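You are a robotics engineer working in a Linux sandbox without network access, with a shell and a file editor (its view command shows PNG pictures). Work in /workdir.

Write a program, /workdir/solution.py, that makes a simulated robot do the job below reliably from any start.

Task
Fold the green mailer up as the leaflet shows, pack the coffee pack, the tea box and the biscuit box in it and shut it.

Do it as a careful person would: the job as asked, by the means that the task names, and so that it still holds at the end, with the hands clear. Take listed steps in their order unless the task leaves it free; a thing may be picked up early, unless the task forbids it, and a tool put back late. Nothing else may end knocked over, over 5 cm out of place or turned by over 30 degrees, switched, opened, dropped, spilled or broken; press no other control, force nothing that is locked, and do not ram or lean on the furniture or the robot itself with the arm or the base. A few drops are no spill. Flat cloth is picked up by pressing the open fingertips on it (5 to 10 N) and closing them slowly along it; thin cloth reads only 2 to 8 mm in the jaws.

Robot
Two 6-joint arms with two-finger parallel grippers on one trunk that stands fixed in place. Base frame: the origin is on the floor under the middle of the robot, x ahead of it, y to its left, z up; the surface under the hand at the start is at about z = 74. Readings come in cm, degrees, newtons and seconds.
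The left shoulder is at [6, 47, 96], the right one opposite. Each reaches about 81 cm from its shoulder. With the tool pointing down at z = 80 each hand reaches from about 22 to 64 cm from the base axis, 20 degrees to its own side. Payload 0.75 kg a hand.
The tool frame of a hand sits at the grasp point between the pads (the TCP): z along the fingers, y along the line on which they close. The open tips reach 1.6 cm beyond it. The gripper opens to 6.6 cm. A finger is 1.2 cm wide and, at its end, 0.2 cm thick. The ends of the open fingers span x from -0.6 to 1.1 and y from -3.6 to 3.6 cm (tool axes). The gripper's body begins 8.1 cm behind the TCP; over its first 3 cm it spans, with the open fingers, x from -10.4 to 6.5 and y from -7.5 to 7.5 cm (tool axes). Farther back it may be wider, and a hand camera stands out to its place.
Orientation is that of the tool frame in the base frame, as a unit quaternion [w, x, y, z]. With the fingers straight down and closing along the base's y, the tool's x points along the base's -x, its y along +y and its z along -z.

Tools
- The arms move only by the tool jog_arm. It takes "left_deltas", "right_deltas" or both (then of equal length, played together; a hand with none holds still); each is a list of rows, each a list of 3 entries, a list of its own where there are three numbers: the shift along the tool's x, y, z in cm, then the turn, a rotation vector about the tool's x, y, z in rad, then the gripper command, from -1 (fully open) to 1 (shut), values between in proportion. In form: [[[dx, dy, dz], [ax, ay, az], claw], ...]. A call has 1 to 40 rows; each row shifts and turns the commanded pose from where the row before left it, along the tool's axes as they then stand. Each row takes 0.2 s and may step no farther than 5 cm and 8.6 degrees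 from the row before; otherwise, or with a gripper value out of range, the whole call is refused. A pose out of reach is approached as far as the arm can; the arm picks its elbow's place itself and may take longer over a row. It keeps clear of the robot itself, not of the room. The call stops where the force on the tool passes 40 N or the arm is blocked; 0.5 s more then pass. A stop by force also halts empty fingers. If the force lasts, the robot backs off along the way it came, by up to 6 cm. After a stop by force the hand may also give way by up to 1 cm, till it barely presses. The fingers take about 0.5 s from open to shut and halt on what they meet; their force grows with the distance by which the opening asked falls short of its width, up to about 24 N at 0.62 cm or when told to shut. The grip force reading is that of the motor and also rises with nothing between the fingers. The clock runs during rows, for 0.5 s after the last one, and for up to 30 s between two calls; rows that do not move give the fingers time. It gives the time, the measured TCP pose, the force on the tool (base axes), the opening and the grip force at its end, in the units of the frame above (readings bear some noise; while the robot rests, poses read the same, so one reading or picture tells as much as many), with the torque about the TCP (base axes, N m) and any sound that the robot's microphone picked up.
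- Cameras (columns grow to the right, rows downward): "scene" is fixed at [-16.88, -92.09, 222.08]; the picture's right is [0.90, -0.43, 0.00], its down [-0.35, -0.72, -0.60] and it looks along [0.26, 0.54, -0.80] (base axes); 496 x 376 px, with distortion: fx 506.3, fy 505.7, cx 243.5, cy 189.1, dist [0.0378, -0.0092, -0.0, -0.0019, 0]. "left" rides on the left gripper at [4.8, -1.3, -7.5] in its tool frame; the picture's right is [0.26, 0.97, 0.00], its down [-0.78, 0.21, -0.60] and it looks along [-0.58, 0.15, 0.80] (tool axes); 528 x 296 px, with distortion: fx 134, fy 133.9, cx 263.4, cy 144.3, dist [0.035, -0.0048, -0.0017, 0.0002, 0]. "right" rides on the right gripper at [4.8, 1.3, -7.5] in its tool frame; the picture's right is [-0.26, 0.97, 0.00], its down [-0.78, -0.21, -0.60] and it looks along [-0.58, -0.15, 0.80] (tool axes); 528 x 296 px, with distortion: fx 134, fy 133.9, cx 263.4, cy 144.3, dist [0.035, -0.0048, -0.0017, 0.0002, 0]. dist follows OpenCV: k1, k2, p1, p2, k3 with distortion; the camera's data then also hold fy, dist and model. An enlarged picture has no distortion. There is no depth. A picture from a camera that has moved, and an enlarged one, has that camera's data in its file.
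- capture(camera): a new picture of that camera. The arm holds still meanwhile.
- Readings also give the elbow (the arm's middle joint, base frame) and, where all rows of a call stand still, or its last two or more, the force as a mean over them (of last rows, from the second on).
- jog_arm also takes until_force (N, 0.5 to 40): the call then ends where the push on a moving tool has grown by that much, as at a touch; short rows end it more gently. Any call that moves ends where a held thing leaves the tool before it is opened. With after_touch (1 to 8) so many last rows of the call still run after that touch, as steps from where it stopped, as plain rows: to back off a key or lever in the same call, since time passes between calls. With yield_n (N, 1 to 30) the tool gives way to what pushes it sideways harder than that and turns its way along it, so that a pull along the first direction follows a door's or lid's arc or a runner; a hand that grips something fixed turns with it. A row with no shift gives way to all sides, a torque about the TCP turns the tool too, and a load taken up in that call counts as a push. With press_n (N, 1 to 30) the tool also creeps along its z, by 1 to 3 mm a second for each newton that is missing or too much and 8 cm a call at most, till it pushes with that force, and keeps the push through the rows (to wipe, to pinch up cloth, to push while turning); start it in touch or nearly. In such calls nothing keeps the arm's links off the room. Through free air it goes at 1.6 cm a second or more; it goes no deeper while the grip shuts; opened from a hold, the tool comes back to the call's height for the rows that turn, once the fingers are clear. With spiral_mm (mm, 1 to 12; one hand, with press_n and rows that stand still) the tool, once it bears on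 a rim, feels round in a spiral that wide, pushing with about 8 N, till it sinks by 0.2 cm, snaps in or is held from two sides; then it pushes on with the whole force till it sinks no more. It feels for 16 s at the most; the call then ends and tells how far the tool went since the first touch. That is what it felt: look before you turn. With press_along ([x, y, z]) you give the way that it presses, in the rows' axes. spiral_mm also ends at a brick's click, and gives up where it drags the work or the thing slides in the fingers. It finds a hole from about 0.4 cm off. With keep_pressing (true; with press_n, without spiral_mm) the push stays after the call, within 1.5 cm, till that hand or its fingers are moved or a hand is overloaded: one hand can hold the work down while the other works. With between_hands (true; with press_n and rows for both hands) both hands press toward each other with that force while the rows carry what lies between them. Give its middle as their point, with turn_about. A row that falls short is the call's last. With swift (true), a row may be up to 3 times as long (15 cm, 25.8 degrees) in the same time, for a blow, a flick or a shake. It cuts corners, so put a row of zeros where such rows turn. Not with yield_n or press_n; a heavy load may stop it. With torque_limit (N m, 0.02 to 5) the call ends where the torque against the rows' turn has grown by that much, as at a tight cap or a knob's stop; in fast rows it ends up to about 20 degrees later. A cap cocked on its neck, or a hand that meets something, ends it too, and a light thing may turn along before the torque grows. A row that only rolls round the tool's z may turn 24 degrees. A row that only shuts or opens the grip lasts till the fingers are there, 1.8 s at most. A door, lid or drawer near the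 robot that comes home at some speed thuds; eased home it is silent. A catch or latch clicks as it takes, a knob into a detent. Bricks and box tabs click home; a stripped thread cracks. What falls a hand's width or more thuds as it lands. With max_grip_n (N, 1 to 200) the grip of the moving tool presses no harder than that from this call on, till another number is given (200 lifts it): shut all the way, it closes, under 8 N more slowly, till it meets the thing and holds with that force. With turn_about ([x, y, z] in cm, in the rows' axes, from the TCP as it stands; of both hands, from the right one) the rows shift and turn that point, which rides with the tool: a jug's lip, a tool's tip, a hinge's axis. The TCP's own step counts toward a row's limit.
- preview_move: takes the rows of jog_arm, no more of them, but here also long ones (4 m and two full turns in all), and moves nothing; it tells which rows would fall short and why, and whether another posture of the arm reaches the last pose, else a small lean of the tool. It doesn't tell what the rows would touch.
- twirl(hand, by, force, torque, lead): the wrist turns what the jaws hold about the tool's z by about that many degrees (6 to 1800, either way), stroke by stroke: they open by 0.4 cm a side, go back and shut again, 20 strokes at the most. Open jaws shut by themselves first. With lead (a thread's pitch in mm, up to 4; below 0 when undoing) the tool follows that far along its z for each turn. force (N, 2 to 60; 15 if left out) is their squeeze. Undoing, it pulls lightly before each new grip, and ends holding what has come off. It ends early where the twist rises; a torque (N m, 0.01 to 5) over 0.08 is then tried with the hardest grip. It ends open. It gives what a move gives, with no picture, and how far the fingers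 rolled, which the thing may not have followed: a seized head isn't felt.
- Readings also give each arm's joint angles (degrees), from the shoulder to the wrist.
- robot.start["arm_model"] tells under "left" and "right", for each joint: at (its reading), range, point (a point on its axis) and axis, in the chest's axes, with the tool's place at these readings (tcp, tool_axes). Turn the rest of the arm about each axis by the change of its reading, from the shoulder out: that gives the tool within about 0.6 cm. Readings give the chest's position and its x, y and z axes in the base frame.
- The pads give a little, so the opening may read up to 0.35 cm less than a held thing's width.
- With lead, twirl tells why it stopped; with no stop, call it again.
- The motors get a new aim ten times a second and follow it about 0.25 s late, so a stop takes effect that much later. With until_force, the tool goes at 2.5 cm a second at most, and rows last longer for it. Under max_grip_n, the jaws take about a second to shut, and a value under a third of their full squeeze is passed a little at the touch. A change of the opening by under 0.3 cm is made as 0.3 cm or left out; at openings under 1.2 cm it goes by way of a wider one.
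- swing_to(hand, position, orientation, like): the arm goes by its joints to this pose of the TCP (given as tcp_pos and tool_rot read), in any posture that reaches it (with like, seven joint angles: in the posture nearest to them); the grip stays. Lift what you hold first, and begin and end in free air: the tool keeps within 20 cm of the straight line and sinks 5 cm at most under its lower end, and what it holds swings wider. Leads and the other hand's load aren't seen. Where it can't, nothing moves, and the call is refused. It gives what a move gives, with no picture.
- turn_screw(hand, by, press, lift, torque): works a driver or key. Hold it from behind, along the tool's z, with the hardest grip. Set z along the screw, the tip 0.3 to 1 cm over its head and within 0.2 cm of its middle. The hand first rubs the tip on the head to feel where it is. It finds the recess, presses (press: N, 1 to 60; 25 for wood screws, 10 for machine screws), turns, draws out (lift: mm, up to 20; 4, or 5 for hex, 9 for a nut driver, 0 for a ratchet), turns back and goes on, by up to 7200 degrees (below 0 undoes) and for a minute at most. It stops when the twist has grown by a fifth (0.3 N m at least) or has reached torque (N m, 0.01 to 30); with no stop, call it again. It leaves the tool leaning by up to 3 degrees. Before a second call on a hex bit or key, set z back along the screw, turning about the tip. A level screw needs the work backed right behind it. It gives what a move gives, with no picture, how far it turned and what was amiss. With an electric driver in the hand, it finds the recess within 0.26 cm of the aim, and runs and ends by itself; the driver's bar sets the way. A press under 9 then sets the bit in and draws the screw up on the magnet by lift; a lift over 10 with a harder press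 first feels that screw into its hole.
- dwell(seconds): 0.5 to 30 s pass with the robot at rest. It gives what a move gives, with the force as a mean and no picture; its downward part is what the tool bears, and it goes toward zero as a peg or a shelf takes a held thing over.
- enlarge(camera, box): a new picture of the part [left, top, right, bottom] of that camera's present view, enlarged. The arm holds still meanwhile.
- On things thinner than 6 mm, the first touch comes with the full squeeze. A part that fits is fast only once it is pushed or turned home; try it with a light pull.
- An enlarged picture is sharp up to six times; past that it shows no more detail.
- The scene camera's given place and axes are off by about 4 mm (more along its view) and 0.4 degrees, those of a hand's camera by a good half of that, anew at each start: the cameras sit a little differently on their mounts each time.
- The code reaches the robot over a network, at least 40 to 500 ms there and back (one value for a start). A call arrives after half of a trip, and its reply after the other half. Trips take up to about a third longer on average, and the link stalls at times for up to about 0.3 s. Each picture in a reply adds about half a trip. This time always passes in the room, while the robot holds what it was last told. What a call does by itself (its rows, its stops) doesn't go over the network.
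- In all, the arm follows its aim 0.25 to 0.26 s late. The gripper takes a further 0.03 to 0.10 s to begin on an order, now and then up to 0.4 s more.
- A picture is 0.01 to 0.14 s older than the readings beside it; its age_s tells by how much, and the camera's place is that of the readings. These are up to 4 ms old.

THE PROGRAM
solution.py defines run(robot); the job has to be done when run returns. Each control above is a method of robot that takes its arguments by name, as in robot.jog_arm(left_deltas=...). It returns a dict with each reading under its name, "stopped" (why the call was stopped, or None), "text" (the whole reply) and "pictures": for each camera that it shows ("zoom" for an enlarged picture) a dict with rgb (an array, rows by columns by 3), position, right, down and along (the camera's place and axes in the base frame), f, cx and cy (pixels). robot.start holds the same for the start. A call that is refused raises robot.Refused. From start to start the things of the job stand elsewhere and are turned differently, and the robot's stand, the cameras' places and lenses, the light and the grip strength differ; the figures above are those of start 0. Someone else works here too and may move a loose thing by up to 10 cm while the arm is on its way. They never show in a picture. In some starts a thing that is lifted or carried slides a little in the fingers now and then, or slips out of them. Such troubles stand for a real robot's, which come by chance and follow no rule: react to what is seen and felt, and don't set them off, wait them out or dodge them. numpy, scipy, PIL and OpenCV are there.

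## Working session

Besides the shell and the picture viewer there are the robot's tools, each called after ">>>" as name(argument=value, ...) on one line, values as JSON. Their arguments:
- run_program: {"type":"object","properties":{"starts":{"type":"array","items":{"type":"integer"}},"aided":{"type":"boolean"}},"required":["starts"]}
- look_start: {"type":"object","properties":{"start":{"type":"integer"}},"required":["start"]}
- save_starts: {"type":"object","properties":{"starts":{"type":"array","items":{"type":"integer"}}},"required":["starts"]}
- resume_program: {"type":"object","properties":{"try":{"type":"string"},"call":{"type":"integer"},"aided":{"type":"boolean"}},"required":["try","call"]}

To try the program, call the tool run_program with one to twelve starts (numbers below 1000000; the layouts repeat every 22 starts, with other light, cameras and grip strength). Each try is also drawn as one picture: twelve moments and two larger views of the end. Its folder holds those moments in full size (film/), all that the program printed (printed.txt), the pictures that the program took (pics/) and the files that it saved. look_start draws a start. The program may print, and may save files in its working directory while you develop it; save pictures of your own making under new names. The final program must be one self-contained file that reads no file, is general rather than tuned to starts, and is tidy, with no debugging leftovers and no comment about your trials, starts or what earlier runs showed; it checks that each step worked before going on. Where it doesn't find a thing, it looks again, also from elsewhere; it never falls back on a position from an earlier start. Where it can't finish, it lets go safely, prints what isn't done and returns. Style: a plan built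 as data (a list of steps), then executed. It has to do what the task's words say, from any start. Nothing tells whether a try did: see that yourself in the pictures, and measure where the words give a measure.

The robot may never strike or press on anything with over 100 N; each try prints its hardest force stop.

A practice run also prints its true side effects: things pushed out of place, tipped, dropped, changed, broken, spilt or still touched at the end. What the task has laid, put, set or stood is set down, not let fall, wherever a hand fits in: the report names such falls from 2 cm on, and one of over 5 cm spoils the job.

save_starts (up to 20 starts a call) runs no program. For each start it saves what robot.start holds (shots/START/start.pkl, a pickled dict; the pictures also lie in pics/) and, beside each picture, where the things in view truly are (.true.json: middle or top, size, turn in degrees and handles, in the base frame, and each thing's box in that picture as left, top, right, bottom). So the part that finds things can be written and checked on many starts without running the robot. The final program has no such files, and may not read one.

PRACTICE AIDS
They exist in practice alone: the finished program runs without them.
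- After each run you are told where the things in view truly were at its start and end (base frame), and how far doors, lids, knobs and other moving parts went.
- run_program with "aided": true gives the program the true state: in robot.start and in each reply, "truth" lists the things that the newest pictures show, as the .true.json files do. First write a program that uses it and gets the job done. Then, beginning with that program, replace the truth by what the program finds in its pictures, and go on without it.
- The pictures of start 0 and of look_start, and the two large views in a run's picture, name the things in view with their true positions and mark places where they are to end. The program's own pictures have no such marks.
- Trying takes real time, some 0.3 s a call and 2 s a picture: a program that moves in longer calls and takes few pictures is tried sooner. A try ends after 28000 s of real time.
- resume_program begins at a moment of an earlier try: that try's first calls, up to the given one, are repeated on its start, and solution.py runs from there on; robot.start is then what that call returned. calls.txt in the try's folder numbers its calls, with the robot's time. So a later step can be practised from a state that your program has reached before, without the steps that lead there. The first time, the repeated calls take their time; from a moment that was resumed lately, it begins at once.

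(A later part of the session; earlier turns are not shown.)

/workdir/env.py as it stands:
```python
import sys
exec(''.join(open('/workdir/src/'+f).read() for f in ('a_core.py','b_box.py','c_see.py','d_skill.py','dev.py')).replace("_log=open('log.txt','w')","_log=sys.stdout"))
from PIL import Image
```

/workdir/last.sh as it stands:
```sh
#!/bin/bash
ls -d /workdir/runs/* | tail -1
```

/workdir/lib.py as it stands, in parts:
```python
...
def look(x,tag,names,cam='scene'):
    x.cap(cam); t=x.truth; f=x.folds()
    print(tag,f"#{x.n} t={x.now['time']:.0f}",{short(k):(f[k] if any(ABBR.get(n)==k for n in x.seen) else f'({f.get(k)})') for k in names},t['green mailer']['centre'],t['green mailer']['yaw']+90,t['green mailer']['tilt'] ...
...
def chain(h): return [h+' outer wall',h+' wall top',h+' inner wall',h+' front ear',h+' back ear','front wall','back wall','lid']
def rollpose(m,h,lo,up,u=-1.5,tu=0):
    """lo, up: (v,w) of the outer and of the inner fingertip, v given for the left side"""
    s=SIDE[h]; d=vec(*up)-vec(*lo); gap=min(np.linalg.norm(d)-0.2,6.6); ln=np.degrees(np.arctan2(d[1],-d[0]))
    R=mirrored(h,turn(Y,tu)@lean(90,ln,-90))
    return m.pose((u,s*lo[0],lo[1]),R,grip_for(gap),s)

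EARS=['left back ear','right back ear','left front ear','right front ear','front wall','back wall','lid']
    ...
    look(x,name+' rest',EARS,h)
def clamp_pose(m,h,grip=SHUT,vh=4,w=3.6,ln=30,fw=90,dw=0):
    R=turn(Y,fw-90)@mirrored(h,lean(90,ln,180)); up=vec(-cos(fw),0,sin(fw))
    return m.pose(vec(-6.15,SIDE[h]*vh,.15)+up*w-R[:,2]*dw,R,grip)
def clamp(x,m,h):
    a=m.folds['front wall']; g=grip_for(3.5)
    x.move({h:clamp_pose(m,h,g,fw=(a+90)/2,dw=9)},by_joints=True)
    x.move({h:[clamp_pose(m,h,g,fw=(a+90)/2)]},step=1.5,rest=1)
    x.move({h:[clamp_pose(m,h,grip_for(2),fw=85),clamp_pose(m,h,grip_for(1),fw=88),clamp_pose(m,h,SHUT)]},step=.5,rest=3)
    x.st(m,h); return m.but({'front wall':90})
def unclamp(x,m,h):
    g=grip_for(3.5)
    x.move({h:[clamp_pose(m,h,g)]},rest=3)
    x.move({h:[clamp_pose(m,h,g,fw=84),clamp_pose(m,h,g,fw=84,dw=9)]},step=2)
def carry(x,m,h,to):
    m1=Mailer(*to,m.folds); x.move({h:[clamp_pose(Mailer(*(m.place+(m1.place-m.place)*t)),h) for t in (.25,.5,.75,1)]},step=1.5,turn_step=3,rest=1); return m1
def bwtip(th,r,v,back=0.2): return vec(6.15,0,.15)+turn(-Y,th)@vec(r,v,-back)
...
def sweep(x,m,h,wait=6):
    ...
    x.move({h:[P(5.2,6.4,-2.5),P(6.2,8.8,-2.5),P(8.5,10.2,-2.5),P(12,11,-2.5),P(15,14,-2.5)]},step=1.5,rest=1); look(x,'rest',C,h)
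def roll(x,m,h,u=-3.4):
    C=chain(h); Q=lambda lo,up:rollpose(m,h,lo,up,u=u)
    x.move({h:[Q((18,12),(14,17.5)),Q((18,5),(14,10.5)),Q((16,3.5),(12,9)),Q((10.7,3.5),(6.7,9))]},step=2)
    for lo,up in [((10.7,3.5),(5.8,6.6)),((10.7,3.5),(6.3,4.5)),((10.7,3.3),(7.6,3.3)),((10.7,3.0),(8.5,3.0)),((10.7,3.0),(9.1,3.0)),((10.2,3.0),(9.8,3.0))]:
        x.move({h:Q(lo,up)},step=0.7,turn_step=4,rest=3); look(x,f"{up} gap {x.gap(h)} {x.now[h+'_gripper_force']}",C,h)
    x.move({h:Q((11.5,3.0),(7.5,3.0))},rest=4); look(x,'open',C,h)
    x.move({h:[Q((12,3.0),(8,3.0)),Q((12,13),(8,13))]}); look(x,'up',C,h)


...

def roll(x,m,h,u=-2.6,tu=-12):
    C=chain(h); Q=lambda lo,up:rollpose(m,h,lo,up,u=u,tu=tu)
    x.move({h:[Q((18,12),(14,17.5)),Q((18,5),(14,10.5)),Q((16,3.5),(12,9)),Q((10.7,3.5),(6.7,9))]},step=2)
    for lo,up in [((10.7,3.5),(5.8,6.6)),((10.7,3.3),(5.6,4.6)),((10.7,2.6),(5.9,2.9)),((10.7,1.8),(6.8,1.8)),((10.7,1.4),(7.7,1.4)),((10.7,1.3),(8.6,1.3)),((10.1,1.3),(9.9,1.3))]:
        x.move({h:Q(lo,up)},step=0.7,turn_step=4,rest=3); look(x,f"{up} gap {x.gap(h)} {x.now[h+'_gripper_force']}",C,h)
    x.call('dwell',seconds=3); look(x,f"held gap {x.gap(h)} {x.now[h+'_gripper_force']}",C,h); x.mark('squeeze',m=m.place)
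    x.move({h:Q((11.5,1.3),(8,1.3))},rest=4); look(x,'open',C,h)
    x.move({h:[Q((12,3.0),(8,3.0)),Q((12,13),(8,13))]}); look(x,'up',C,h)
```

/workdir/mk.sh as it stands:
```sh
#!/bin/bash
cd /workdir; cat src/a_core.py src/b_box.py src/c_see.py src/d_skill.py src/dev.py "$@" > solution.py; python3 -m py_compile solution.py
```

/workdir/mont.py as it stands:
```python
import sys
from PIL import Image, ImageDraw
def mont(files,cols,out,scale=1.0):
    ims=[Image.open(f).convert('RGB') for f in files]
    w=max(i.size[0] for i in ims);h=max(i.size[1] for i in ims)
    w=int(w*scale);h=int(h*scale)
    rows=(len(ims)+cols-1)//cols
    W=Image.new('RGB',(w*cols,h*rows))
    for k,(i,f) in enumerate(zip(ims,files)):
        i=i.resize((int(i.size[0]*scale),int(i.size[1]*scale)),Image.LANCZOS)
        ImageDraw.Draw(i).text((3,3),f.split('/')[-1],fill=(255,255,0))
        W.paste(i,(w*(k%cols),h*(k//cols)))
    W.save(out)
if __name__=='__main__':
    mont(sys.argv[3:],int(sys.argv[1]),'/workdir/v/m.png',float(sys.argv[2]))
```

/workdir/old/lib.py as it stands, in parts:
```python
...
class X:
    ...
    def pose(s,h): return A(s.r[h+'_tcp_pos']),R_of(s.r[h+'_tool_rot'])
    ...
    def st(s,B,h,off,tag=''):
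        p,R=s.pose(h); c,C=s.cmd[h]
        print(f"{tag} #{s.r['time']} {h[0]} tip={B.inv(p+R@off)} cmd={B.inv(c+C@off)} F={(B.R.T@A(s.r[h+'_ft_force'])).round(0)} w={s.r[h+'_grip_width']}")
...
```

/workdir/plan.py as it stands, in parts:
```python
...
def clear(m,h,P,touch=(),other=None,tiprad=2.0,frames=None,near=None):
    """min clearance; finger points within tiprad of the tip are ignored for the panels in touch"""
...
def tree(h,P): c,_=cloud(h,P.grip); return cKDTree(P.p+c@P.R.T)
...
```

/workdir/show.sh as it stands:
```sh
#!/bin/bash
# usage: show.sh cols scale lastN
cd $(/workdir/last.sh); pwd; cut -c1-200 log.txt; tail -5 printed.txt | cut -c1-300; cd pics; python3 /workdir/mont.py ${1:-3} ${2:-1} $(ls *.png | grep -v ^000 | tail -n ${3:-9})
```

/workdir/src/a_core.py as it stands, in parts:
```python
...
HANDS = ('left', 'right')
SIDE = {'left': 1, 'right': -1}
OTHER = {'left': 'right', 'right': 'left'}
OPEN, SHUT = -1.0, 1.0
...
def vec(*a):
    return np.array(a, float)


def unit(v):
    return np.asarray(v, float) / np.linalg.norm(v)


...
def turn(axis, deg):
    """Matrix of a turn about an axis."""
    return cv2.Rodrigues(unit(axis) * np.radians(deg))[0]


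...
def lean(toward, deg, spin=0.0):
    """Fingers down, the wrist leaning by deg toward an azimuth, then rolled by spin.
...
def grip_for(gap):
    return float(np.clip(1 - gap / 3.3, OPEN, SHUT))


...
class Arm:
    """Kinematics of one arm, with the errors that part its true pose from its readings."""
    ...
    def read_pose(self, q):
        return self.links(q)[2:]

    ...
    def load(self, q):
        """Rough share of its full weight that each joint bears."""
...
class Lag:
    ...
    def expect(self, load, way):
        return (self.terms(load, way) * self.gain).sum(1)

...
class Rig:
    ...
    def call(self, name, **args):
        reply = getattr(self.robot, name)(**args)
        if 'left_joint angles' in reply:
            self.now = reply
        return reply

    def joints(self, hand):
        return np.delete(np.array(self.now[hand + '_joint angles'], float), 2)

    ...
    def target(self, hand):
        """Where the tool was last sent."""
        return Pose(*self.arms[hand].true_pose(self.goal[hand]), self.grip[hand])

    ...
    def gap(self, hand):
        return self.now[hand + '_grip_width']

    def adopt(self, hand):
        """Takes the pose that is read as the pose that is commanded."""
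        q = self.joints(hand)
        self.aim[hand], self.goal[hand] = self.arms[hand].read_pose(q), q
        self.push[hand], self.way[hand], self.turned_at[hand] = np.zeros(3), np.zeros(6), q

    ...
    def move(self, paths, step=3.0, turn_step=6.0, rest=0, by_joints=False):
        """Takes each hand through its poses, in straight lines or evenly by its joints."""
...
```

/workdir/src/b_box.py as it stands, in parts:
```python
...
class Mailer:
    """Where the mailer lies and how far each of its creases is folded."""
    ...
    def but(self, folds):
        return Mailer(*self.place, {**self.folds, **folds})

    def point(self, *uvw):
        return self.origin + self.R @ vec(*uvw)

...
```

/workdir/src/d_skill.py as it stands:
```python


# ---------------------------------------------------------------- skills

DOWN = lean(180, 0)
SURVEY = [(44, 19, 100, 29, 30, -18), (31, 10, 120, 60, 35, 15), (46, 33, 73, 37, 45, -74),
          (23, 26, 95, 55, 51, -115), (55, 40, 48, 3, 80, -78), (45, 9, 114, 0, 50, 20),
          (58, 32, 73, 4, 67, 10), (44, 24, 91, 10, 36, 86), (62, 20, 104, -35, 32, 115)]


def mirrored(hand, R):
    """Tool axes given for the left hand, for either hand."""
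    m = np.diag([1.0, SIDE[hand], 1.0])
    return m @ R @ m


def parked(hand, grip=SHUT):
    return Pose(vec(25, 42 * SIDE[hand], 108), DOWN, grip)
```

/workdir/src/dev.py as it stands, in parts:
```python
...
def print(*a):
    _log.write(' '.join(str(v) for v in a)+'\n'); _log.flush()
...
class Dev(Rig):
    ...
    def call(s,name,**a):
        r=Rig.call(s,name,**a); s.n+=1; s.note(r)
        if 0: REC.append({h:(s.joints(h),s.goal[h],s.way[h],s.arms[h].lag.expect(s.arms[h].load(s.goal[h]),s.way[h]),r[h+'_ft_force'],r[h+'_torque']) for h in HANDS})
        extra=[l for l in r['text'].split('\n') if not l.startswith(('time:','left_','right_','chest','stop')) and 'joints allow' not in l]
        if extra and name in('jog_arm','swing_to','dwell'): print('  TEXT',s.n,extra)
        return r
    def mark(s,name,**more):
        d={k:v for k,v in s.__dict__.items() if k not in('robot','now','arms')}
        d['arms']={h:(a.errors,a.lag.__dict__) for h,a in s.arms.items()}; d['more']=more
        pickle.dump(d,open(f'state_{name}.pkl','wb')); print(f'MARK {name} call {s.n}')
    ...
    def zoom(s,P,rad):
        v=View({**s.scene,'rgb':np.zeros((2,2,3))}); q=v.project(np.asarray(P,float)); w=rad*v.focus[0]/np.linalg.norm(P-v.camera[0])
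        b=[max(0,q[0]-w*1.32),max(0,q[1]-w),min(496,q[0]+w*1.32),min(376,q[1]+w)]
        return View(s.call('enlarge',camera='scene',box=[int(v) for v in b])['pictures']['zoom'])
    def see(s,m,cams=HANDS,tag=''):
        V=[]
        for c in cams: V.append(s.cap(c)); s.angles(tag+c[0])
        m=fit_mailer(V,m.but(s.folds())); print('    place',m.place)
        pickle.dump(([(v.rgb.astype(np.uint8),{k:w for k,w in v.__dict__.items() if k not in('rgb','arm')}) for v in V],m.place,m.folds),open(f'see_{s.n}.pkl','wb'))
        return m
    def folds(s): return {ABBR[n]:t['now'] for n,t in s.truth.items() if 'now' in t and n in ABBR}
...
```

>>> resume_program(try="041_start5", call=218, aided=true)

```text
start 5: the program ran to its end; ended at 505 s after 20 calls; force stops 0; side effects: welcome front is still touched; picture: runs/042_start5/film.png
truly, at the start (base frame, cm): green mailer middle [28.8, 5.4, 74.1], turned -80.0 degrees; coffee pack middle [33.4, 35.1, 75.6], turned -163.0 degrees; green mailer inside top [29.2, 5.5, 74.3], turned -80.0 degrees; tea box middle [45.6, 30.5, 75.5], turned -164.0 degrees; biscuit box middle [27.5, -37.1, 75.3], turned -123.0 degrees; green mailer right outer wall middle [31.1, -7.9, 74.1], turned to 0.0 degrees (shut 90.0, open 0.0); green mailer right back ear middle [40.0, -5.6, 74.1], turned to 0.0 degrees (shut 90.0, open 0.0); green mailer right wall top middle [31.7, -11.3, 74.1], turned to 0.0 degrees (shut 90.0, open 0.0); green mailer right inner wall middle [32.3, -14.7, 74.1], turned to 0.0 degrees (shut 90.0, open 0.0); green mailer right front ear middle [22.0, -8.7, 74.1], turned to -0.0 degrees (shut 90.0, open 0.0); green mailer back wall middle [38.0, 7.0, 74.1], turned to -0.0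 degrees (shut 90.0, open 0.0); green mailer right lid wing middle [49.1, -2.8, 74.1], turned to 0.0 degrees (shut 90.0, open 0.0); green mailer front wall middle [19.7, 3.9, 74.1], turned to 0.0 degrees (shut 90.0, open 0.0); green mailer left back ear middle [35.7, 19.5, 74.1], turned to 0.0 degrees (shut 90.0, open 0.0); green mailer lid middle [47.0, 8.5, 74.1], turned to -0.0 degrees (shut 90.0, open 0.0); green mailer left inner wall middle [25.4, 25.5, 74.1], turned to 0.0 degrees (shut 90.0, open 0.0)
truly, at the end (base frame, cm): green mailer middle [42.1, -1.9, 74.5], turned -102.0 degrees; coffee pack middle [33.4, 35.1, 75.6], turned -163.0 degrees; green mailer inside top [42.5, -1.9, 74.6], turned -102.0 degrees; tea box middle [45.6, 30.5, 75.5], turned -164.0 degrees; biscuit box middle [27.5, -37.1, 75.3], turned -123.0 degrees; green mailer front wall middle [36.1, -0.5, 77.9], turned to 86.2 degrees (shut 90.0, open 0.0); green mailer right front ear middle [36.6, -10.7, 77.9], turned to 94.2 degrees (shut 90.0, open 0.0); green mailer left wall top middle [44.6, 7.9, 80.8], turned to 76.0 degrees (shut 90.0, open 0.0); green mailer left lid wing middle [52.2, 7.8, 86.4], turned to -0.6 degrees (shut 90.0, open 0.0); green mailer right back ear middle [43.6, -12.7, 77.6], turned to 83.8 degrees (shut 90.0, open 0.0); green mailer right outer wall middle [39.2, -15.0, 74.6], turned to 0.0 degrees (shut 90.0, open 0.0); green mailer left front ear middle [40.9, 8.7, 77.8], turned to 89.5 degrees (shut 90.0, open 0.0); green mailer left inner wall middle [44.3, 7.5, 77.8], turned to 103.2 degrees (shut 90.0, open 0.0); green mailer left outer wall middle [44.5, 8.2, 77.6], turned to 89.7 degrees (shut 90.0, open 0.0); green mailer back wall middle [48.5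, -3.2, 77.3], turned to 85.8 degrees (shut 90.0, open 0.0); green mailer right wall top middle [38.5, -18.5, 74.6], turned to 0.5 degrees (shut 90.0, open 0.0)
truly, parts that move: green mailer right outer wall turns from 90 (shut) to 0 (open) degrees: 0 at the start, 0 to 0.1 on the way, 0 at the end; green mailer right back ear turns from 90 (shut) to 0 (open) degrees: 0 at the start, 0 to 83.9 on the way, 83.8 at the end; green mailer right wall top turns from 90 (shut) to 0 (open) degrees: 0 at the start, 0 to 0.5 on the way, 0.5 at the end; green mailer right inner wall turns from 90 (shut) to 0 (open) degrees: 0 at the start, 0 to 0 on the way, 0 at the end; green mailer right front ear turns from 90 (shut) to 0 (open) degrees: -0 at the start, -0 to 94.2 on the way, 94.2 at the end; green mailer back wall turns from 90 (shut) to 0 (open) degrees: -0 at the start, -0 to 86.2 on the way, 85.8 at the end; green mailer right lid wing turns from 90 (shut) to 0 (open) degrees: 0 at the start, 0 to 0 on the way, 0 at the end; green mailer front wall turns from 90 (shut) to 0 (open) degrees: 0 at the start, 0 to 89.2 on the way, 86.2 at the end
```

```bash
cd /workdir; ./show.sh 3 1 6 | sed "s/'//g"
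```

```text
/workdir/runs/042_start5
 #219 l tip=[-2.52  9.85  1.88] goal=[-2.6 10.   1.3] F=[ 1. -3.  9.] w=0.84
down 10 gap 0.84 31.5 #220 t=485 {LOW: 90.0, LWT: 71.7, LIW: 108.5, LFE: 89.6, LBE: 89.6, FW: 88.3, BW: 86.2, LID: (-0.7)} [41.9, -1.8, 74.6] -11.0 2
 #221 l tip=[-2.58  9.88  1.71] goal=[-2.6 10.   1.3] F=[-0. -2. 14.] w=0.84
down 20 gap 0.84 31.2 #222 t=487 {LOW: 90.1, LWT: 72.4, LIW: 107.8, LFE: 89.6, LBE: 89.6, FW: 88.7, BW: 86.2, LID: (-0.7)} [41.9, -1.9, 74.6] -11.0 3
 #224 l tip=[-2.18  9.83  2.19] goal=[-2.6 10.   1.3] F=[-2.  1. -6.] w=0.84
grip 14 gap 0.84 16.3 #225 t=491 {LOW: 89.9, LWT: 71.1, LIW: 109.0, LFE: 89.6, LBE: 89.6, FW: 89.2, BW: 86.2, LID: (-0.7)} [42.1, -1.9, 74.8] -12.0 1
 #226 l tip=[-2.61  9.92  1.72] goal=[-2.6 10.   1.3] F=[ 3. -6. 10.] w=0.87
down gap 0.87 16.0 #227 t=493 {LOW: 89.9, LWT: 72.1, LIW: 108.0, LFE: 89.6, LBE: 89.6, FW: 88.9, BW: 86.2, LID: (-0.7)} [41.8, -1.8, 74.6] -11.0 2
 #229 l tip=[-2.11  9.84  2.27] goal=[-2.6 10.   1.3] F=[ 1. -1. -7.] w=0.87
grip 8 gap 0.87 9.4 #230 t=496 {LOW: 89.9, LWT: 71.6, LIW: 108.5, LFE: 89.6, LBE: 89.6, FW: 89.0, BW: 86.2, LID: (-0.7)} [42.1, -1.9, 74.8] -12.0 1
 #231 l tip=[-2.57  9.97  1.72] goal=[-2.6 10.   1.3] F=[ 5. -8.  9.] w=0.87
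down gap 0.87 10.0 #232 t=498 {LOW: 89.9, LWT: 73.6, LIW: 106.6, LFE: 89.6, LBE: 89.6, FW: 88.8, BW: 86.2, LID: (-0.7)} [41.8, -1.8, 74.6] -11.0 2
open #236 t=503 {LOW: 89.7, LWT: 75.7, LIW: 103.5, LFE: 89.5, LBE: 89.5, FW: 86.2, BW: 85.8, LID: (-0.7)} [42.1, -1.9, 74.5] -12.0 3
up #238 t=505 {LOW: 89.7, LWT: 76.0, LIW: 103.2, LFE: 89.5, LBE: 89.5, FW: 86.2, BW: 85.8, LID: (-0.7)} [42.1, -1.9, 74.5] -12.0 3
MARK rolled call 238
```

```bash
cd /workdir && cat > e.py <<'E'
def main(x):
    m=Mailer(*x.load('/workdir/runs/042_start5/state_rolled.pkl')['m']); m=m.but(x.folds()); h='left'; o='right'
    C=chain(h)
    def L(tag): x.st(m,h); look(x,f"{tag}",C,h)
    x.move({o:x.target(o)._replace(push=-6*Z)},rest=2)
    R=mirrored(h,turn(Y,-12)@lean(90,0,-90))
    P=lambda w,F=0:m.pose((-1.5,9.8,w),R,SHUT,0,(0,0,-F))
    x.move({h:[P(12),P(8.5)]},rest=2); L('above')
    for F in (5,12,20,30):
        x.move({h:P(6.7,F)},step=.5,rest=3); L(f'down {F}')
    x.move({h:[P(6.7),P(12)]},rest=2); L('up'); x.mark('seated',m=m.place)
E
./mk.sh lib.py e.py
```

```text
(no output)
```

>>> resume_program(try="042_start5", call=238, aided=true)

```text
start 5: the program ran to its end; ended at 519 s after 13 calls; force stops 0; side effects: welcome front is still touched; picture: runs/043_start5/film.png
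truly, at the start (base frame, cm): green mailer middle [28.8, 5.4, 74.1], turned -80.0 degrees; coffee pack middle [33.4, 35.1, 75.6], turned -163.0 degrees; green mailer inside top [29.2, 5.5, 74.3], turned -80.0 degrees; tea box middle [45.6, 30.5, 75.5], turned -164.0 degrees; biscuit box middle [27.5, -37.1, 75.3], turned -123.0 degrees; green mailer right outer wall middle [31.1, -7.9, 74.1], turned to 0.0 degrees (shut 90.0, open 0.0); green mailer right back ear middle [40.0, -5.6, 74.1], turned to 0.0 degrees (shut 90.0, open 0.0); green mailer right wall top middle [31.7, -11.3, 74.1], turned to 0.0 degrees (shut 90.0, open 0.0); green mailer right inner wall middle [32.3, -14.7, 74.1], turned to 0.0 degrees (shut 90.0, open 0.0); green mailer right front ear middle [22.0, -8.7, 74.1], turned to -0.0 degrees (shut 90.0, open 0.0); green mailer back wall middle [38.0, 7.0, 74.1], turned to -0.0 degrees (shut 90.0, open 0.0); green mailer right lid wing middle [49.1, -2.8, 74.1], turned to 0.0 degrees (shut 90.0, open 0.0); green mailer front wall middle [19.7, 3.9, 74.1], turned to 0.0 degrees (shut 90.0, open 0.0); green mailer left back ear middle [35.7, 19.5, 74.1], turned to 0.0 degrees (shut 90.0, open 0.0); green mailer lid middle [47.0, 8.5, 74.1], turned to -0.0 degrees (shut 90.0, open 0.0); green mailer left inner wall middle [25.4, 25.5, 74.1], turned to 0.0 degrees (shut 90.0, open 0.0)
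truly, at the end (base frame, cm): green mailer middle [42.0, -2.1, 74.1], turned -103.0 degrees; coffee pack middle [33.4, 35.1, 75.6], turned -163.0 degrees; green mailer inside top [42.4, -2.2, 74.3], turned -103.0 degrees; tea box middle [45.6, 30.5, 75.5], turned -164.0 degrees; biscuit box middle [27.5, -37.1, 75.3], turned -123.0 degrees; green mailer front wall middle [36.0, -0.8, 77.3], turned to 89.8 degrees (shut 90.0, open 0.0); green mailer right front ear middle [36.6, -10.9, 77.2], turned to 94.1 degrees (shut 90.0, open 0.0); green mailer left lid wing middle [51.1, 7.7, 86.5], turned to -0.6 degrees (shut 90.0, open 0.0); green mailer left wall top middle [44.2, 7.7, 80.5], turned to 79.9 degrees (shut 90.0, open 0.0); green mailer right back ear middle [43.2, -12.9, 77.3], turned to 83.8 degrees (shut 90.0, open 0.0); green mailer right outer wall middle [39.1, -15.3, 74.2], turned to 0.1 degrees (shut 90.0, open 0.0); green mailer left inner wall middle [44.1, 7.3, 77.5], turned to 99.3 degrees (shut 90.0, open 0.0); green mailer left outer wall middle [44.3, 8.0, 77.3], turned to 89.6 degrees (shut 90.0, open 0.0); green mailer lid middle [48.5, -3.6, 86.4], turned to -0.5 degrees (shut 90.0, open 0.0); green mailer back wall middle [48.1, -3.5, 77.3], turned to 87.9 degrees (shut 90.0, open 0.0); green mailer right wall top middle [38.3, -18.7, 74.2], turned to 0.5 degrees (shut 90.0, open 0.0)
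truly, parts that move: green mailer right outer wall turns from 90 (shut) to 0 (open) degrees: 0 at the start, 0 to 0.1 on the way, 0.1 at the end; green mailer right back ear turns from 90 (shut) to 0 (open) degrees: 0 at the start, 0 to 83.9 on the way, 83.8 at the end; green mailer right wall top turns from 90 (shut) to 0 (open) degrees: 0 at the start, 0 to 0.5 on the way, 0.5 at the end; green mailer right inner wall turns from 90 (shut) to 0 (open) degrees: 0 at the start, 0 to 0 on the way, 0 at the end; green mailer right front ear turns from 90 (shut) to 0 (open) degrees: -0 at the start, -0 to 94.2 on the way, 94.1 at the end; green mailer back wall turns from 90 (shut) to 0 (open) degrees: -0 at the start, -0 to 87.9 on the way, 87.9 at the end; green mailer right lid wing turns from 90 (shut) to 0 (open) degrees: 0 at the start, 0 to 0 on the way, 0 at the end; green mailer front wall turns from 90 (shut) to 0 (open) degrees: 0 at the start, 0 to 89.8 on the way, 89.8 at the end
```

```bash
cd /workdir; ./show.sh 3 1 6 | sed "s/'//g"
```

```text
/workdir/runs/043_start5
 #240 l tip=[-1.24  9.87  9.64] goal=[-1.5  9.8  8.5] F=[ 1. -1.  2.] w=0.0
above #241 t=508 {LOW: 89.7, LWT: 76.7, LIW: 102.5, LFE: (89.6), LBE: (89.5), FW: 89.6, BW: 85.9, LID: -0.6} [42.0, -2.1, 74.1] -12.0 0
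 #242 l tip=[-1.39 10.03  7.23] goal=[-1.5  9.8  6.7] F=[ 2. -2.  2.] w=0.0
down 5 #243 t=510 {LOW: 89.7, LWT: 76.8, LIW: 102.3, LFE: 89.6, LBE: (89.5), FW: 89.7, BW: 85.9, LID: -0.6} [42.0, -2.1, 74.1] -12.0 0
 #244 l tip=[-1.58 10.32  6.39] goal=[-1.5  9.8  6.7] F=[ 1. -1.  2.] w=0.0
down 12 #245 t=512 {LOW: 89.7, LWT: 76.9, LIW: 102.2, LFE: 89.6, LBE: (89.5), FW: 89.7, BW: 85.9, LID: (-0.6)} [42.0, -2.1, 74.1] -12.0 0
 #246 l tip=[-2.04 10.64  5.44] goal=[-1.5  9.8  6.7] F=[ 1. -1.  3.] w=0.0
down 20 #247 t=514 {LOW: 89.7, LWT: 77.3, LIW: 101.9, LFE: 89.6, LBE: (89.5), FW: 89.8, BW: 85.9, LID: (-0.6)} [42.0, -2.1, 74.1] -12.0 0
 #248 l tip=[-2.46 11.05  4.57] goal=[-1.5  9.8  6.7] F=[-1.  4.  7.] w=0.0
down 30 #249 t=516 {LOW: 90.4, LWT: 79.3, LIW: 99.9, LFE: 90.0, LBE: (89.5), FW: 89.8, BW: 85.9, LID: (-0.6)} [42.0, -2.1, 74.1] -12.0 0
  TEXT 250 [heard: click, click]
 #250 l tip=[-1.01  9.87 13.22] goal=[-1.5  9.8 12. ] F=[-1.  0. -4.] w=0.0
up #251 t=519 {LOW: 89.6, LWT: 79.9, LIW: 99.3, LFE: (89.6), LBE: (89.5), FW: 89.8, BW: 87.9, LID: -0.5} [42.0, -2.1, 74.1] -13.0 0
MARK seated call 251
```

```bash
cd /workdir && cat > t1.py <<'E'
exec(open('env.py').read())
import json,glob
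for run,st,pic in (('040','ears',None),('040','swept','242'),('040','rolled','260'),('041','squeeze',None),('041','rolled',-1),('042','rolled',-1),('043','seated',-1)):
    if pic is None: continue
    d=pickle.load(open(f'runs/{run}_start5/state_{st}.pkl','rb'))
    f=sorted(glob.glob(f'runs/{run}_start5/pics/*_left.json'))[-1] if pic==-1 else f'runs/{run}_start5/pics/{pic}_left.json'
    j=json.load(open(f)); 
    if run=='040' and st=='swept': print(j.keys())
    a=Arm('left'); p,R=a.read_pose(d['goal']['left']); pa,Ra=d['aim']['left']
    mount=vec(4.8,-1.3,-7.5); pos=np.array(j['position']); al=np.array(j['along'])
    print(run,st,'cam-goal',pos-(p+R@mount),'along',np.degrees(al-R@unit([-.58,.15,.8])),'aim-goal',pa-p,d['way']['left'])
E
python3 t1.py; cat runs/043_start5/printed.txt | head; tail -30 runs/041_start5/calls.txt
```

```text
dict_keys(['position', 'right', 'down', 'along', 'f', 'cx', 'cy', 'fy', 'dist', 'model', 'age_s'])
040 swept cam-goal [ 0.05  0.31 -0.21] along [-0.28  0.46 -0.31] aim-goal [0.14 0.18 2.08] [-1. -1.  1. -1.  1. -1.]
040 rolled cam-goal [0.26 0.27 1.3 ] along [ 0.6  -0.81  0.38] aim-goal [ 0.53 -0.2   2.85] [-1. -1. -1.  0.  1. -1.]
041 rolled cam-goal [0.18 0.4  1.1 ] along [ 0.43 -0.48  0.46] aim-goal [ 0.51 -0.27  2.82] [-1. -1. -1.  1.  1. -1.]
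042 rolled cam-goal [0.27 0.34 1.  ] along [ 0.38 -0.68  0.4 ] aim-goal [ 0.51 -0.27  2.82] [-1. -1. -1.  1.  1. -1.]
043 seated cam-goal [0.36 0.26 1.2 ] along [ 0.53 -0.41  0.58] aim-goal [ 0.55 -0.3   2.91] [-1. -1. -1.  1.  1. -1.]
193 444.3 s capture
194 448.0 s jog_arm
195 448.2 s capture
196 450.6 s jog_arm
197 450.7 s capture
198 457.4 s dwell
199 460.4 s jog_arm
200 460.5 s capture
201 464.3 s jog_arm
202 466.7 s jog_arm
203 466.8 s capture
204 469.1 s jog_arm
205 469.2 s capture
206 471.0 s jog_arm
207 471.1 s capture
208 473.5 s jog_arm
209 473.6 s capture
210 475.1 s jog_arm
211 475.1 s capture
212 477.0 s jog_arm
213 478.3 s jog_arm
214 478.4 s capture
215 479.9 s jog_arm
216 480.0 s capture
217 483.6 s dwell
218 483.7 s capture
219 485.4 s jog_arm
220 485.5 s capture
221 487.2 s jog_arm
222 487.3 s capture
```

```bash
cd /workdir && ls runs/012_start5 | head -20; head -50 runs/012_start5/calls.txt | awk '{printf "%s ",$4}'; echo; ls old; python3 - <<'E'
import pickle,numpy as np
np.set_printoptions(precision=2,suppress=True)
d=pickle.load(open('/workdir/runs/043_start5/state_seated.pkl','rb'))
for h,(e,l) in d['arms'].items(): print(h,e); print(l['gain'])
E
grep -h "left the tool" -r runs/*/log.txt | head -3 | cut -c1-400
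```

```text
calls.txt
film
film.png
log.txt
pics
printed.txt
solution.py
state_cal.pkl
state_drag.pkl
swing_to swing_to jog_arm capture jog_arm capture jog_arm capture jog_arm capture jog_arm capture jog_arm capture jog_arm capture jog_arm capture jog_arm capture jog_arm capture jog_arm jog_arm capture jog_arm capture jog_arm capture jog_arm capture jog_arm capture jog_arm capture jog_arm capture jog_arm capture jog_arm capture jog_arm jog_arm jog_arm jog_arm jog_arm jog_arm jog_arm jog_arm jog_arm 
cal1.py
cal2.py
fr1.py
fr2.py
fr3.py
geo0.py
kin.py
lay.py
lib.py
model.py
rect.py
sil.py
top.py
viz.py
left [-0.01  0.21 -0.06  1.12 -1.63 -2.03 -0.19 -0.07  0.03 -0.18 -0.05  0.16
 -0.21  0.01  0.14  0.05 -0.25]
[[ 0.08  0.   -0.19  0.  ]
 [ 0.41  1.58 -0.61 -0.71]
 [ 0.03  0.12 -0.46 -0.07]
 [ 0.   -0.72 -0.22  0.06]
 [-0.01  0.43 -0.19 -0.05]
 [ 0.07  0.   -0.3   0.  ]]
right [ 0.59  0.56 -0.35 -3.33  0.62  1.47 -0.3  -0.43 -0.04  0.19 -0.05  0.08
  0.03  0.02 -0.18 -0.03  0.24]
[[ 0.07  0.   -0.12  0.  ]
 [ 0.2   1.77 -0.52 -0.72]
 [ 0.11  0.17 -0.44  0.08]
 [-0.07 -0.59 -0.19  0.37]
 [-0.06  0.4  -0.25  0.1 ]
 [ 0.05  0.   -0.24  0.  ]]
<run_path>.Trouble: an arm was stopped: stopped in row 3 (left hand): the held thing left the tool; the commanded pose is now the measured one
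```

```bash
cd /workdir && cat > e.py <<'E'
def main(x):
    h='left'; R=x.robot
    def rd(tag,r): print(tag,r['left_tcp_pos'],r['stopped'],'|',[l for l in r['text'].split('\n') if not l.startswith(('time:','left_','right_','chest'))])
    J=lambda rows,**k:R.jog_arm(left_deltas=[[list(r),[0,0,0],-1] for r in rows],**k)
    rd('start',R.start)
    rd('zero',J([(0,0,0)]*3))
    rd('up',J([(0,0,-3),(0,0,-3),(0,0,3),(0,0,3),(0,0,0)]))
    rd('dn',J([(0,0,3),(0,0,3),(0,0,-3),(0,0,-3),(0,0,0)]))
    for z in (90,100,90):
        rd(f'swing {z}',R.swing_to(hand=h,position=[40,15,z],orientation=[0,0,1,0]))
        rd('zero',J([(0,0,0)]*3))
        rd('up',J([(0,0,-3),(0,0,-3),(0,0,3),(0,0,3),(0,0,0)]))
        rd('dn',J([(0,0,3),(0,0,3),(0,0,-3),(0,0,-3),(0,0,0)]))
    print(R.preview_move(left_deltas=[[[0,0,1],[0,0,0],-1]]))
    print(R.preview_move(left_deltas=[[[0,0,-100],[0,0,0],-1]])['text'])
    rd('touch',J([(0,0,3)]*6,until_force=12))
    rd('zero',J([(0,0,0)]*3))
    rd('up9',J([(0,0,-3)]*3+[(0,0,0)]))
    rd('up',J([(0,0,-3),(0,0,-3),(0,0,3),(0,0,3),(0,0,0)]))
E
./mk.sh lib.py e.py
```

```text
(no output)
```

>>> run_program(starts=[5], aided=true)

```text
start 5: the program ran to its end; ended at 32 s after 21 calls; force stops 0; side effects: none; picture: runs/044_start5/film.png
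truly, at the start (base frame, cm): green mailer middle [28.8, 5.4, 74.1], turned -80.0 degrees; coffee pack middle [33.4, 35.1, 75.6], turned -163.0 degrees; green mailer inside top [29.2, 5.5, 74.3], turned -80.0 degrees; tea box middle [45.6, 30.5, 75.5], turned -164.0 degrees; biscuit box middle [27.5, -37.1, 75.3], turned -123.0 degrees; green mailer right outer wall middle [31.1, -7.9, 74.1], turned to 0.0 degrees (shut 90.0, open 0.0); green mailer right back ear middle [40.0, -5.6, 74.1], turned to 0.0 degrees (shut 90.0, open 0.0); green mailer right wall top middle [31.7, -11.3, 74.1], turned to 0.0 degrees (shut 90.0, open 0.0); green mailer right inner wall middle [32.3, -14.7, 74.1], turned to 0.0 degrees (shut 90.0, open 0.0); green mailer right front ear middle [22.0, -8.7, 74.1], turned to -0.0 degrees (shut 90.0, open 0.0); green mailer back wall middle [38.0, 7.0, 74.1], turned to -0.0 degrees (shut 90.0, open 0.0); green mailer right lid wing middle [49.1, -2.8, 74.1], turned to 0.0 degrees (shut 90.0, open 0.0); green mailer front wall middle [19.7, 3.9, 74.1], turned to 0.0 degrees (shut 90.0, open 0.0); green mailer left back ear middle [35.7, 19.5, 74.1], turned to 0.0 degrees (shut 90.0, open 0.0); green mailer lid middle [47.0, 8.5, 74.1], turned to -0.0 degrees (shut 90.0, open 0.0); green mailer left inner wall middle [25.4, 25.5, 74.1], turned to 0.0 degrees (shut 90.0, open 0.0)
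truly, at the end (base frame, cm): green mailer middle [28.9, 5.4, 74.2], turned -80.0 degrees; coffee pack middle [33.4, 35.1, 75.6], turned -163.0 degrees; green mailer inside top [29.2, 5.5, 74.3], turned -80.0 degrees; tea box middle [45.6, 30.5, 75.5], turned -164.0 degrees; biscuit box middle [27.5, -37.1, 75.3], turned -123.0 degrees; green mailer left back ear middle [35.7, 19.5, 74.2], turned to 0.1 degrees (shut 90.0, open 0.0); green mailer left lid wing middle [45.2, 19.9, 74.2], turned to -0.1 degrees (shut 90.0, open 0.0); green mailer back wall middle [38.0, 7.0, 74.2], turned to -0.0 degrees (shut 90.0, open 0.0); green mailer lid middle [47.0, 8.5, 74.2], turned to 0.1 degrees (shut 90.0, open 0.0); green mailer left outer wall middle [26.6, 18.7, 74.2], turned to 0.0 degrees (shut 90.0, open 0.0); green mailer tuck flap middle [55.7, 10.0, 74.2], turned to -0.0 degrees (shut 90.0, open 0.0); green mailer left wall top middle [26.0, 22.1, 74.2], turned to -0.0 degrees (shut 90.0, open 0.0); green mailer left inner wall middle [25.4, 25.5, 74.2], turned to -0.0 degrees (shut 90.0, open 0.0); green mailer right lid wing middle [49.1, -2.8, 74.2], turned to -0.0 degrees (shut 90.0, open 0.0); green mailer right back ear middle [40.1, -5.6, 74.2], turned to 0.0 degrees (shut 90.0, open 0.0); green mailer left front ear middle [17.7, 16.4, 74.2], turned to 0.0 degrees (shut 90.0, open 0.0)
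truly, parts that move: green mailer right outer wall turns from 90 (shut) to 0 (open) degrees: 0 at the start, 0 to 0 on the way, 0 at the end; green mailer right back ear turns from 90 (shut) to 0 (open) degrees: 0 at the start, 0 to 0 on the way, 0 at the end; green mailer right wall top turns from 90 (shut) to 0 (open) degrees: 0 at the start, 0 to 0 on the way, 0 at the end; green mailer right inner wall turns from 90 (shut) to 0 (open) degrees: 0 at the start, 0 to 0 on the way, 0 at the end; green mailer right front ear turns from 90 (shut) to 0 (open) degrees: -0 at the start, -0 to -0 on the way, -0 at the end; green mailer back wall turns from 90 (shut) to 0 (open) degrees: -0 at the start, -0 to -0 on the way, -0 at the end; green mailer right lid wing turns from 90 (shut) to 0 (open) degrees: 0 at the start, 0 to 0 on the way, -0 at the end; green mailer front wall turns from 90 (shut) to 0 (open) degrees: 0 at the start, 0 to 0 on the way, 0 at the end
```

```bash
cd /workdir && cut -c1-400 $(./last.sh)/log.txt
```

```text
start [37.32, 31.01, 105.59] None | []
zero [37.31, 30.99, 105.59] None | ["left joints allow a turn about the tool's z of: [200.0, -140.0]"]
up [37.45, 31.05, 105.73] None | ["left joints allow a turn about the tool's z of: [200.0, -140.0]"]
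dn [37.12, 31.14, 104.99] None | ["left joints allow a turn about the tool's z of: [200.0, -140.0]"]
swing 90 [39.7, 15.5, 89.47] None | []
zero [39.75, 15.46, 89.44] None | ["left joints allow a turn about the tool's z of: [210.0, -130.0]"]
up [39.85, 15.14, 89.79] None | ["left joints allow a turn about the tool's z of: [210.0, -130.0]"]
dn [39.61, 15.36, 87.6] None | ["left joints allow a turn about the tool's z of: [210.0, -130.0]"]
swing 100 [39.89, 15.07, 97.58] None | []
zero [39.91, 15.07, 97.65] None | ["left joints allow a turn about the tool's z of: [210.0, -130.0]"]
up [39.99, 14.98, 98.2] None | ["left joints allow a turn about the tool's z of: [210.0, -130.0]"]
dn [39.85, 15.07, 97.87] None | ["left joints allow a turn about the tool's z of: [210.0, -130.0]"]
swing 90 [39.95, 15.02, 89.89] None | []
zero [39.91, 15.05, 89.81] None | ["left joints allow a turn about the tool's z of: [210.0, -130.0]"]
up [39.96, 14.99, 89.94] None | ["left joints allow a turn about the tool's z of: [210.0, -130.0]"]
dn [39.47, 15.44, 87.85] None | ["left joints allow a turn about the tool's z of: [210.0, -130.0]"]
{'stopped': None, 'text': 'every row is in reach', 'every row is in reach': '', 'truth': [{'name': 'green mailer', 'centre': [28.8, 5.4, 74.1], 'size': [20.6, 12.3, 0.3], 'yaw': -80.0, 'tilt': 0, 'foot_top_z': [74.0, 74.3]}, {'name': 'coffee pack', 'centre': [33.4, 35.1, 75.6], 'size': [5.2, 8.8, 3.2], 'yaw': -163.0, 'tilt': 0, 'foot_top_z': [74.0, 77.2]}, {'name': 'green mailer inside', 'top': [2
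left hand would fall short: row 1 (row 1: joint 5 at its end (1 is at the shoulder); short by 75.5 cm and 0.0 degrees; no clear posture reaches the last pose from here)
touch [40.13, 15.03, 75.86] stopped in row 6 (left hand): the force on the tool changed by as much as was asked; the commanded pose now lies on the row's line, as far along as the tool got | ["left joints allow a turn about the tool's z of: [210.0, -130.0]", "stopped in row 6 (left hand): the force on the tool changed by as much as was asked; the commanded pose now lies on the row's line, as far a
zero [40.12, 15.03, 75.87] None | ["left joints allow a turn about the tool's z of: [210.0, -130.0]"]
up9 [39.83, 15.27, 83.54] None | ["left joints allow a turn about the tool's z of: [210.0, -130.0]"]
up [40.37, 14.77, 85.69] None | ["left joints allow a turn about the tool's z of: [210.0, -130.0]"]
```

```bash
cd /workdir && python3 - <<'E'
s=open('src/a_core.py').read()
s=s.replace('''        """Takes the pose that is read as the pose that is commanded."""
        q = self.joints(hand)
        self.aim[hand], self.goal[hand] = self.arms[hand].read_pose(q), q
''','''        """Takes the pose that is read, less its sag, as the pose that is commanded."""
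        arm, q = self.arms[hand], self.joints(hand)
        self.aim[hand], self.goal[hand] = arm.read_pose(q - 0.8 * arm.lag.expect(arm.load(q), np.zeros(6))), q
''')
open('src/a_core.py','w').write(s)
s=open('src/dev.py').read()
s=s.replace("        if extra and name","        if r.get('stopped'): print('  STOP',s.n,r['stopped'][:90])\n        if extra and name")
open('src/dev.py','w').write(s)
s=open('lib.py').read()
s=s.replace("def clamp_pose(m,h,grip=SHUT,vh=4,w=3.6,ln=30,fw=90,dw=0):","def clamp_pose(m,h,grip=SHUT,vh=4,w=3.6,ln=30,fw=90,dw=0,F=0):")
s=s.replace("up*w-R[:,2]*dw,R,grip)","up*w-R[:,2]*dw,R,grip,0,(0,0,-F))")
s=s.replace("step=1.5,turn_step=3,rest=1); return m1","step=1.5,turn_step=3,rest=1); x.move({h:clamp_pose(m1,h,F=6)}); return m1")
s=s[:s.rindex("def roll(")]+'''
def roll(x,m,h,u=-2.6,tu=-12):
    C=chain(h); Q=lambda lo,up:rollpose(m,h,lo,up,u=u,tu=tu)
    def L(tag): x.st(m,h); look(x,f"{tag} gap {x.gap(h)} {x.now[h+'_gripper_force']}",C,h)
    x.move({h:[Q((18,12),(14,17.5)),Q((18,5),(14,10.5)),Q((16,3.5),(12,9)),Q((10.7,3.5),(6.7,9))]},step=2)
    x.move({h:[Q(*k) for k in [((10.7,3.5),(5.8,6.6)),((10.7,3.3),(5.6,4.6)),((10.7,2.6),(5.9,2.9)),((10.7,1.9),(6.8,1.9)),((10.7,1.6),(7.7,1.6)),((10.7,1.6),(8.6,1.6))]]},step=0.5,turn_step=3,rest=1); L('8.6')
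    P=Q((10.1,1.6),(9.9,1.6))
    x.move({h:P},rest=4); L('shut')
    x.call('jog_arm',**{h+'_deltas':[[[0,0,0],[0,0,0],1]]*3},max_grip_n=10)
    x.move({h:P._replace(push=-26*Z)},rest=4); L('down')
    x.call('jog_arm',**{h+'_deltas':[[[0,0,0],[0,0,0],grip_for(3)]]*3},max_grip_n=200); x.grip[h]=grip_for(3)
    x.move({h:[Q((11.6,1.6),(8.4,1.6)),Q((11.6,10),(8.4,10))]},rest=1); L('up')
def seat(x,m,h):
    C=chain(h); s=SIDE[h]; R=mirrored(h,turn(Y,-15)@lean(90,0,0))
    P=lambda w,F=0:m.pose((-2,9.7*s,w),R,SHUT,0,(0,0,-F))
    x.move({h:P(11)},by_joints=True); x.move({h:P(8)},rest=1); x.st(m,h)
    for F in (10,25):
        x.move({h:P(6.7,F)},step=.5,rest=3); x.st(m,h); look(x,f'seat {F}',C,h)
    x.move({h:[P(6.7),P(12)]},rest=2); look(x,'seated',C,h)
'''
open('lib.py','w').write(s)
E
cat > e.py <<'E'
def main(x):
    m=Mailer(*x.load('/workdir/runs/040_start5/state_swept.pkl')['m']); m=m.but(x.folds()); h='left'; o='right'
    x.move({o:x.target(o)._replace(push=-6*Z)},rest=2)
    roll(x,m,h); seat(x,m,h); x.mark('left',m=m.place)
    x.move({h:parked(h)},by_joints=True)
    unclamp(x,m,o); x.move({o:parked(o)},by_joints=True); look(x,'free',EARS); m=m.but(x.folds())
    h,o,s='right','left',-1
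    m=clamp(x,m,o); m=carry(x,m,o,(42,-2,-12*s))
    x.move({h:m.pose((-3,s*19,16),mirrored(h,lean(90,15,-90)))},by_joints=True)
    m=x.see(m,[h])
    sweep(x,m,h); x.mark('swept',m=m.place)
    roll(x,m,h); seat(x,m,h); x.move({h:parked(h)},by_joints=True)
    m=carry(x,m,o,(42,-2,0)); unclamp(x,m,o); x.move({o:parked(o)},by_joints=True); look(x,'free',EARS)
    x.mark('tray',m=m.place); x.zoom(m.point(0,0,8),20)
E
./mk.sh lib.py e.py; cat > t1.py <<'E'
exec(open('plan.py').read())
for h in HANDS:
  s=SIDE[h]
  for bw in (84,90):
    m=Mailer(42,-2,-12*s,{'back wall':bw,'front wall':90,'right wing':16,**{f'{k} {n}':90 for k in HANDS for n in ('back ear','front ear')},h+' outer wall':90,h+' wall top':80,h+' inner wall':100})
    O=tree(OTHER[h],clamp_pose(m,OTHER[h]))
    for sp in (0,180,-90):
        R=mirrored(h,turn(Y,-15)@lean(90,0,sp)); r=clear(m,h,m.pose((-2,9.7*s,6.7),R),[h+' wall top',h+' inner wall',h+' outer wall',h+' front ear',h+' back ear'],O); print(h,bw,sp,r)
E
python3 t1.py
```

```text
left 84 0 (np.float64(0.9945023871331502), 'd405-other', array([ 51.3 ,  36.85,  82.81, -12.49,  49.31, -43.46]))
left 84 180 (np.float64(3.0242041447788024), 'fing+-FW', array([ 50.93,  36.41,  83.62, -12.47,  48.87, 136.24]))
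left 84 -90 (np.float64(2.1825709187396813), 'd405-FLAP', array([ 50.97,  36.84,  82.71, -12.39,  49.35,  46.15]))
left 90 0 (np.float64(0.9945023871331502), 'd405-other', array([ 51.3 ,  36.85,  82.81, -12.49,  49.31, -43.46]))
left 90 180 (np.float64(3.0242041447788024), 'fing+-FW', array([ 50.93,  36.41,  83.62, -12.47,  48.87, 136.24]))
left 90 -90 (np.float64(-0.04714723470243365), 'd405-FLAP', array([ 50.97,  36.84,  82.71, -12.39,  49.35,  46.15]))
right 84 0 (np.float64(0.9945023871331506), 'd405-other', array([ 48.17,  31.84,  92.11, -12.58,  44.54, -45.74]))
right 84 180 (np.float64(3.0242041447788024), 'fing--FW', array([ 47.76,  31.47,  92.79, -12.54,  44.16, 133.89]))
right 84 -90 (np.float64(2.1825709187396813), 'd405-FLAP', array([ 47.82,  31.84,  91.98, -12.46,  44.6 ,  43.83]))
right 90 0 (np.float64(0.9945023871331506), 'd405-other', array([ 48.17,  31.84,  92.11, -12.58,  44.54, -45.74]))
right 90 180 (np.float64(2.8586404949256248), 'rail-RW', array([ 47.76,  31.47,  92.79, -12.54,  44.16, 133.89]))
right 90 -90 (np.float64(-0.04714723470243365), 'd405-FLAP', array([ 47.82,  31.84,  91.98, -12.46,  44.6 ,  43.83]))
```

```bash
cd /workdir && sed -i 's/turn(Y,-15)@lean(90,0,0))/turn(Y,-15)@lean(90,0,180))/' lib.py && ./mk.sh lib.py e.py
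```

```text
(no output)
```

>>> resume_program(try="040_start5", call=200, aided=true)

```text
start 5: the program ran to its end; ended at 538 s after 40 calls; force stops 1, the hardest at 40 N; side effects: welcome front is still touched; picture: runs/045_start5/film.png
truly, at the start (base frame, cm): green mailer middle [28.8, 5.4, 74.1], turned -80.0 degrees; coffee pack middle [33.4, 35.1, 75.6], turned -163.0 degrees; green mailer inside top [29.2, 5.5, 74.3], turned -80.0 degrees; tea box middle [45.6, 30.5, 75.5], turned -164.0 degrees; biscuit box middle [27.5, -37.1, 75.3], turned -123.0 degrees; green mailer right outer wall middle [31.1, -7.9, 74.1], turned to 0.0 degrees (shut 90.0, open 0.0); green mailer right back ear middle [40.0, -5.6, 74.1], turned to 0.0 degrees (shut 90.0, open 0.0); green mailer right wall top middle [31.7, -11.3, 74.1], turned to 0.0 degrees (shut 90.0, open 0.0); green mailer right inner wall middle [32.3, -14.7, 74.1], turned to 0.0 degrees (shut 90.0, open 0.0); green mailer right front ear middle [22.0, -8.7, 74.1], turned to -0.0 degrees (shut 90.0, open 0.0); green mailer back wall middle [38.0, 7.0, 74.1], turned to -0.0 degrees (shut 90.0, open 0.0); green mailer right lid wing middle [49.1, -2.8, 74.1], turned to 0.0 degrees (shut 90.0, open 0.0); green mailer front wall middle [19.7, 3.9, 74.1], turned to 0.0 degrees (shut 90.0, open 0.0); green mailer left back ear middle [35.7, 19.5, 74.1], turned to 0.0 degrees (shut 90.0, open 0.0); green mailer lid middle [47.0, 8.5, 74.1], turned to -0.0 degrees (shut 90.0, open 0.0); green mailer left inner wall middle [25.4, 25.5, 74.1], turned to 0.0 degrees (shut 90.0, open 0.0)
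truly, at the end (base frame, cm): green mailer middle [42.0, -1.1, 74.2], turned -76.0 degrees; coffee pack middle [33.4, 35.1, 75.6], turned -163.0 degrees; green mailer inside top [42.4, -1.0, 74.3], turned -76.0 degrees; tea box middle [45.6, 30.5, 75.5], turned -164.0 degrees; biscuit box middle [27.5, -37.1, 75.3], turned -123.0 degrees; green mailer right inner wall middle [43.7, -8.0, 81.8], turned to -7.2 degrees (shut 90.0, open 0.0); green mailer right wall top middle [44.4, -11.1, 80.6], turned to 77.9 degrees (shut 90.0, open 0.0); green mailer left front ear middle [36.3, 7.8, 77.2], turned to 89.5 degrees (shut 90.0, open 0.0); green mailer front wall middle [36.0, -2.6, 77.3], turned to 90.7 degrees (shut 90.0, open 0.0); green mailer left inner wall middle [39.7, 8.2, 77.4], turned to 90.0 degrees (shut 90.0, open 0.0); green mailer left wall top middle [39.6, 8.6, 80.5], turned to 89.4 degrees (shut 90.0, open 0.0); green mailer right front ear middle [41.0, -11.3, 77.2], turned to 96.7 degrees (shut 90.0, open 0.0); green mailer left outer wall middle [39.5, 8.9, 77.3], turned to 89.6 degrees (shut 90.0, open 0.0); green mailer right outer wall middle [44.5, -11.3, 77.3], turned to 87.4 degrees (shut 90.0, open 0.0); green mailer right lid wing middle [49.9, -6.4, 86.6], turned to 157.3 degrees (shut 90.0, open 0.0); green mailer left back ear middle [43.1, 9.4, 77.4], turned to 89.5 degrees (shut 90.0, open 0.0)
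truly, parts that move: green mailer right outer wall turns from 90 (shut) to 0 (open) degrees: 0 at the start, 0 to 90.5 on the way, 87.4 at the end; green mailer right back ear turns from 90 (shut) to 0 (open) degrees: 0 at the start, 0 to 91.2 on the way, 89.2 at the end; green mailer right wall top turns from 90 (shut) to 0 (open) degrees: 0 at the start, 0 to 77.9 on the way, 77.9 at the end; green mailer right inner wall turns from 90 (shut) to 0 (open) degrees: 0 at the start, -7.2 to 10.3 on the way, -7.2 at the end; green mailer right front ear turns from 90 (shut) to 0 (open) degrees: -0 at the start, -0 to 98 on the way, 96.7 at the end; green mailer back wall turns from 90 (shut) to 0 (open) degrees: -0 at the start, -0 to 88.4 on the way, 88.4 at the end; green mailer right lid wing turns from 90 (shut) to 0 (open) degrees: 0 at the start, 0 to 157.3 on the way, 157.3 at the end; green mailer front wall turns from 90 (shut) to 0 (open) degrees: 0 at the start, 0 to 91.2 on the way, 90.7 at the end
```

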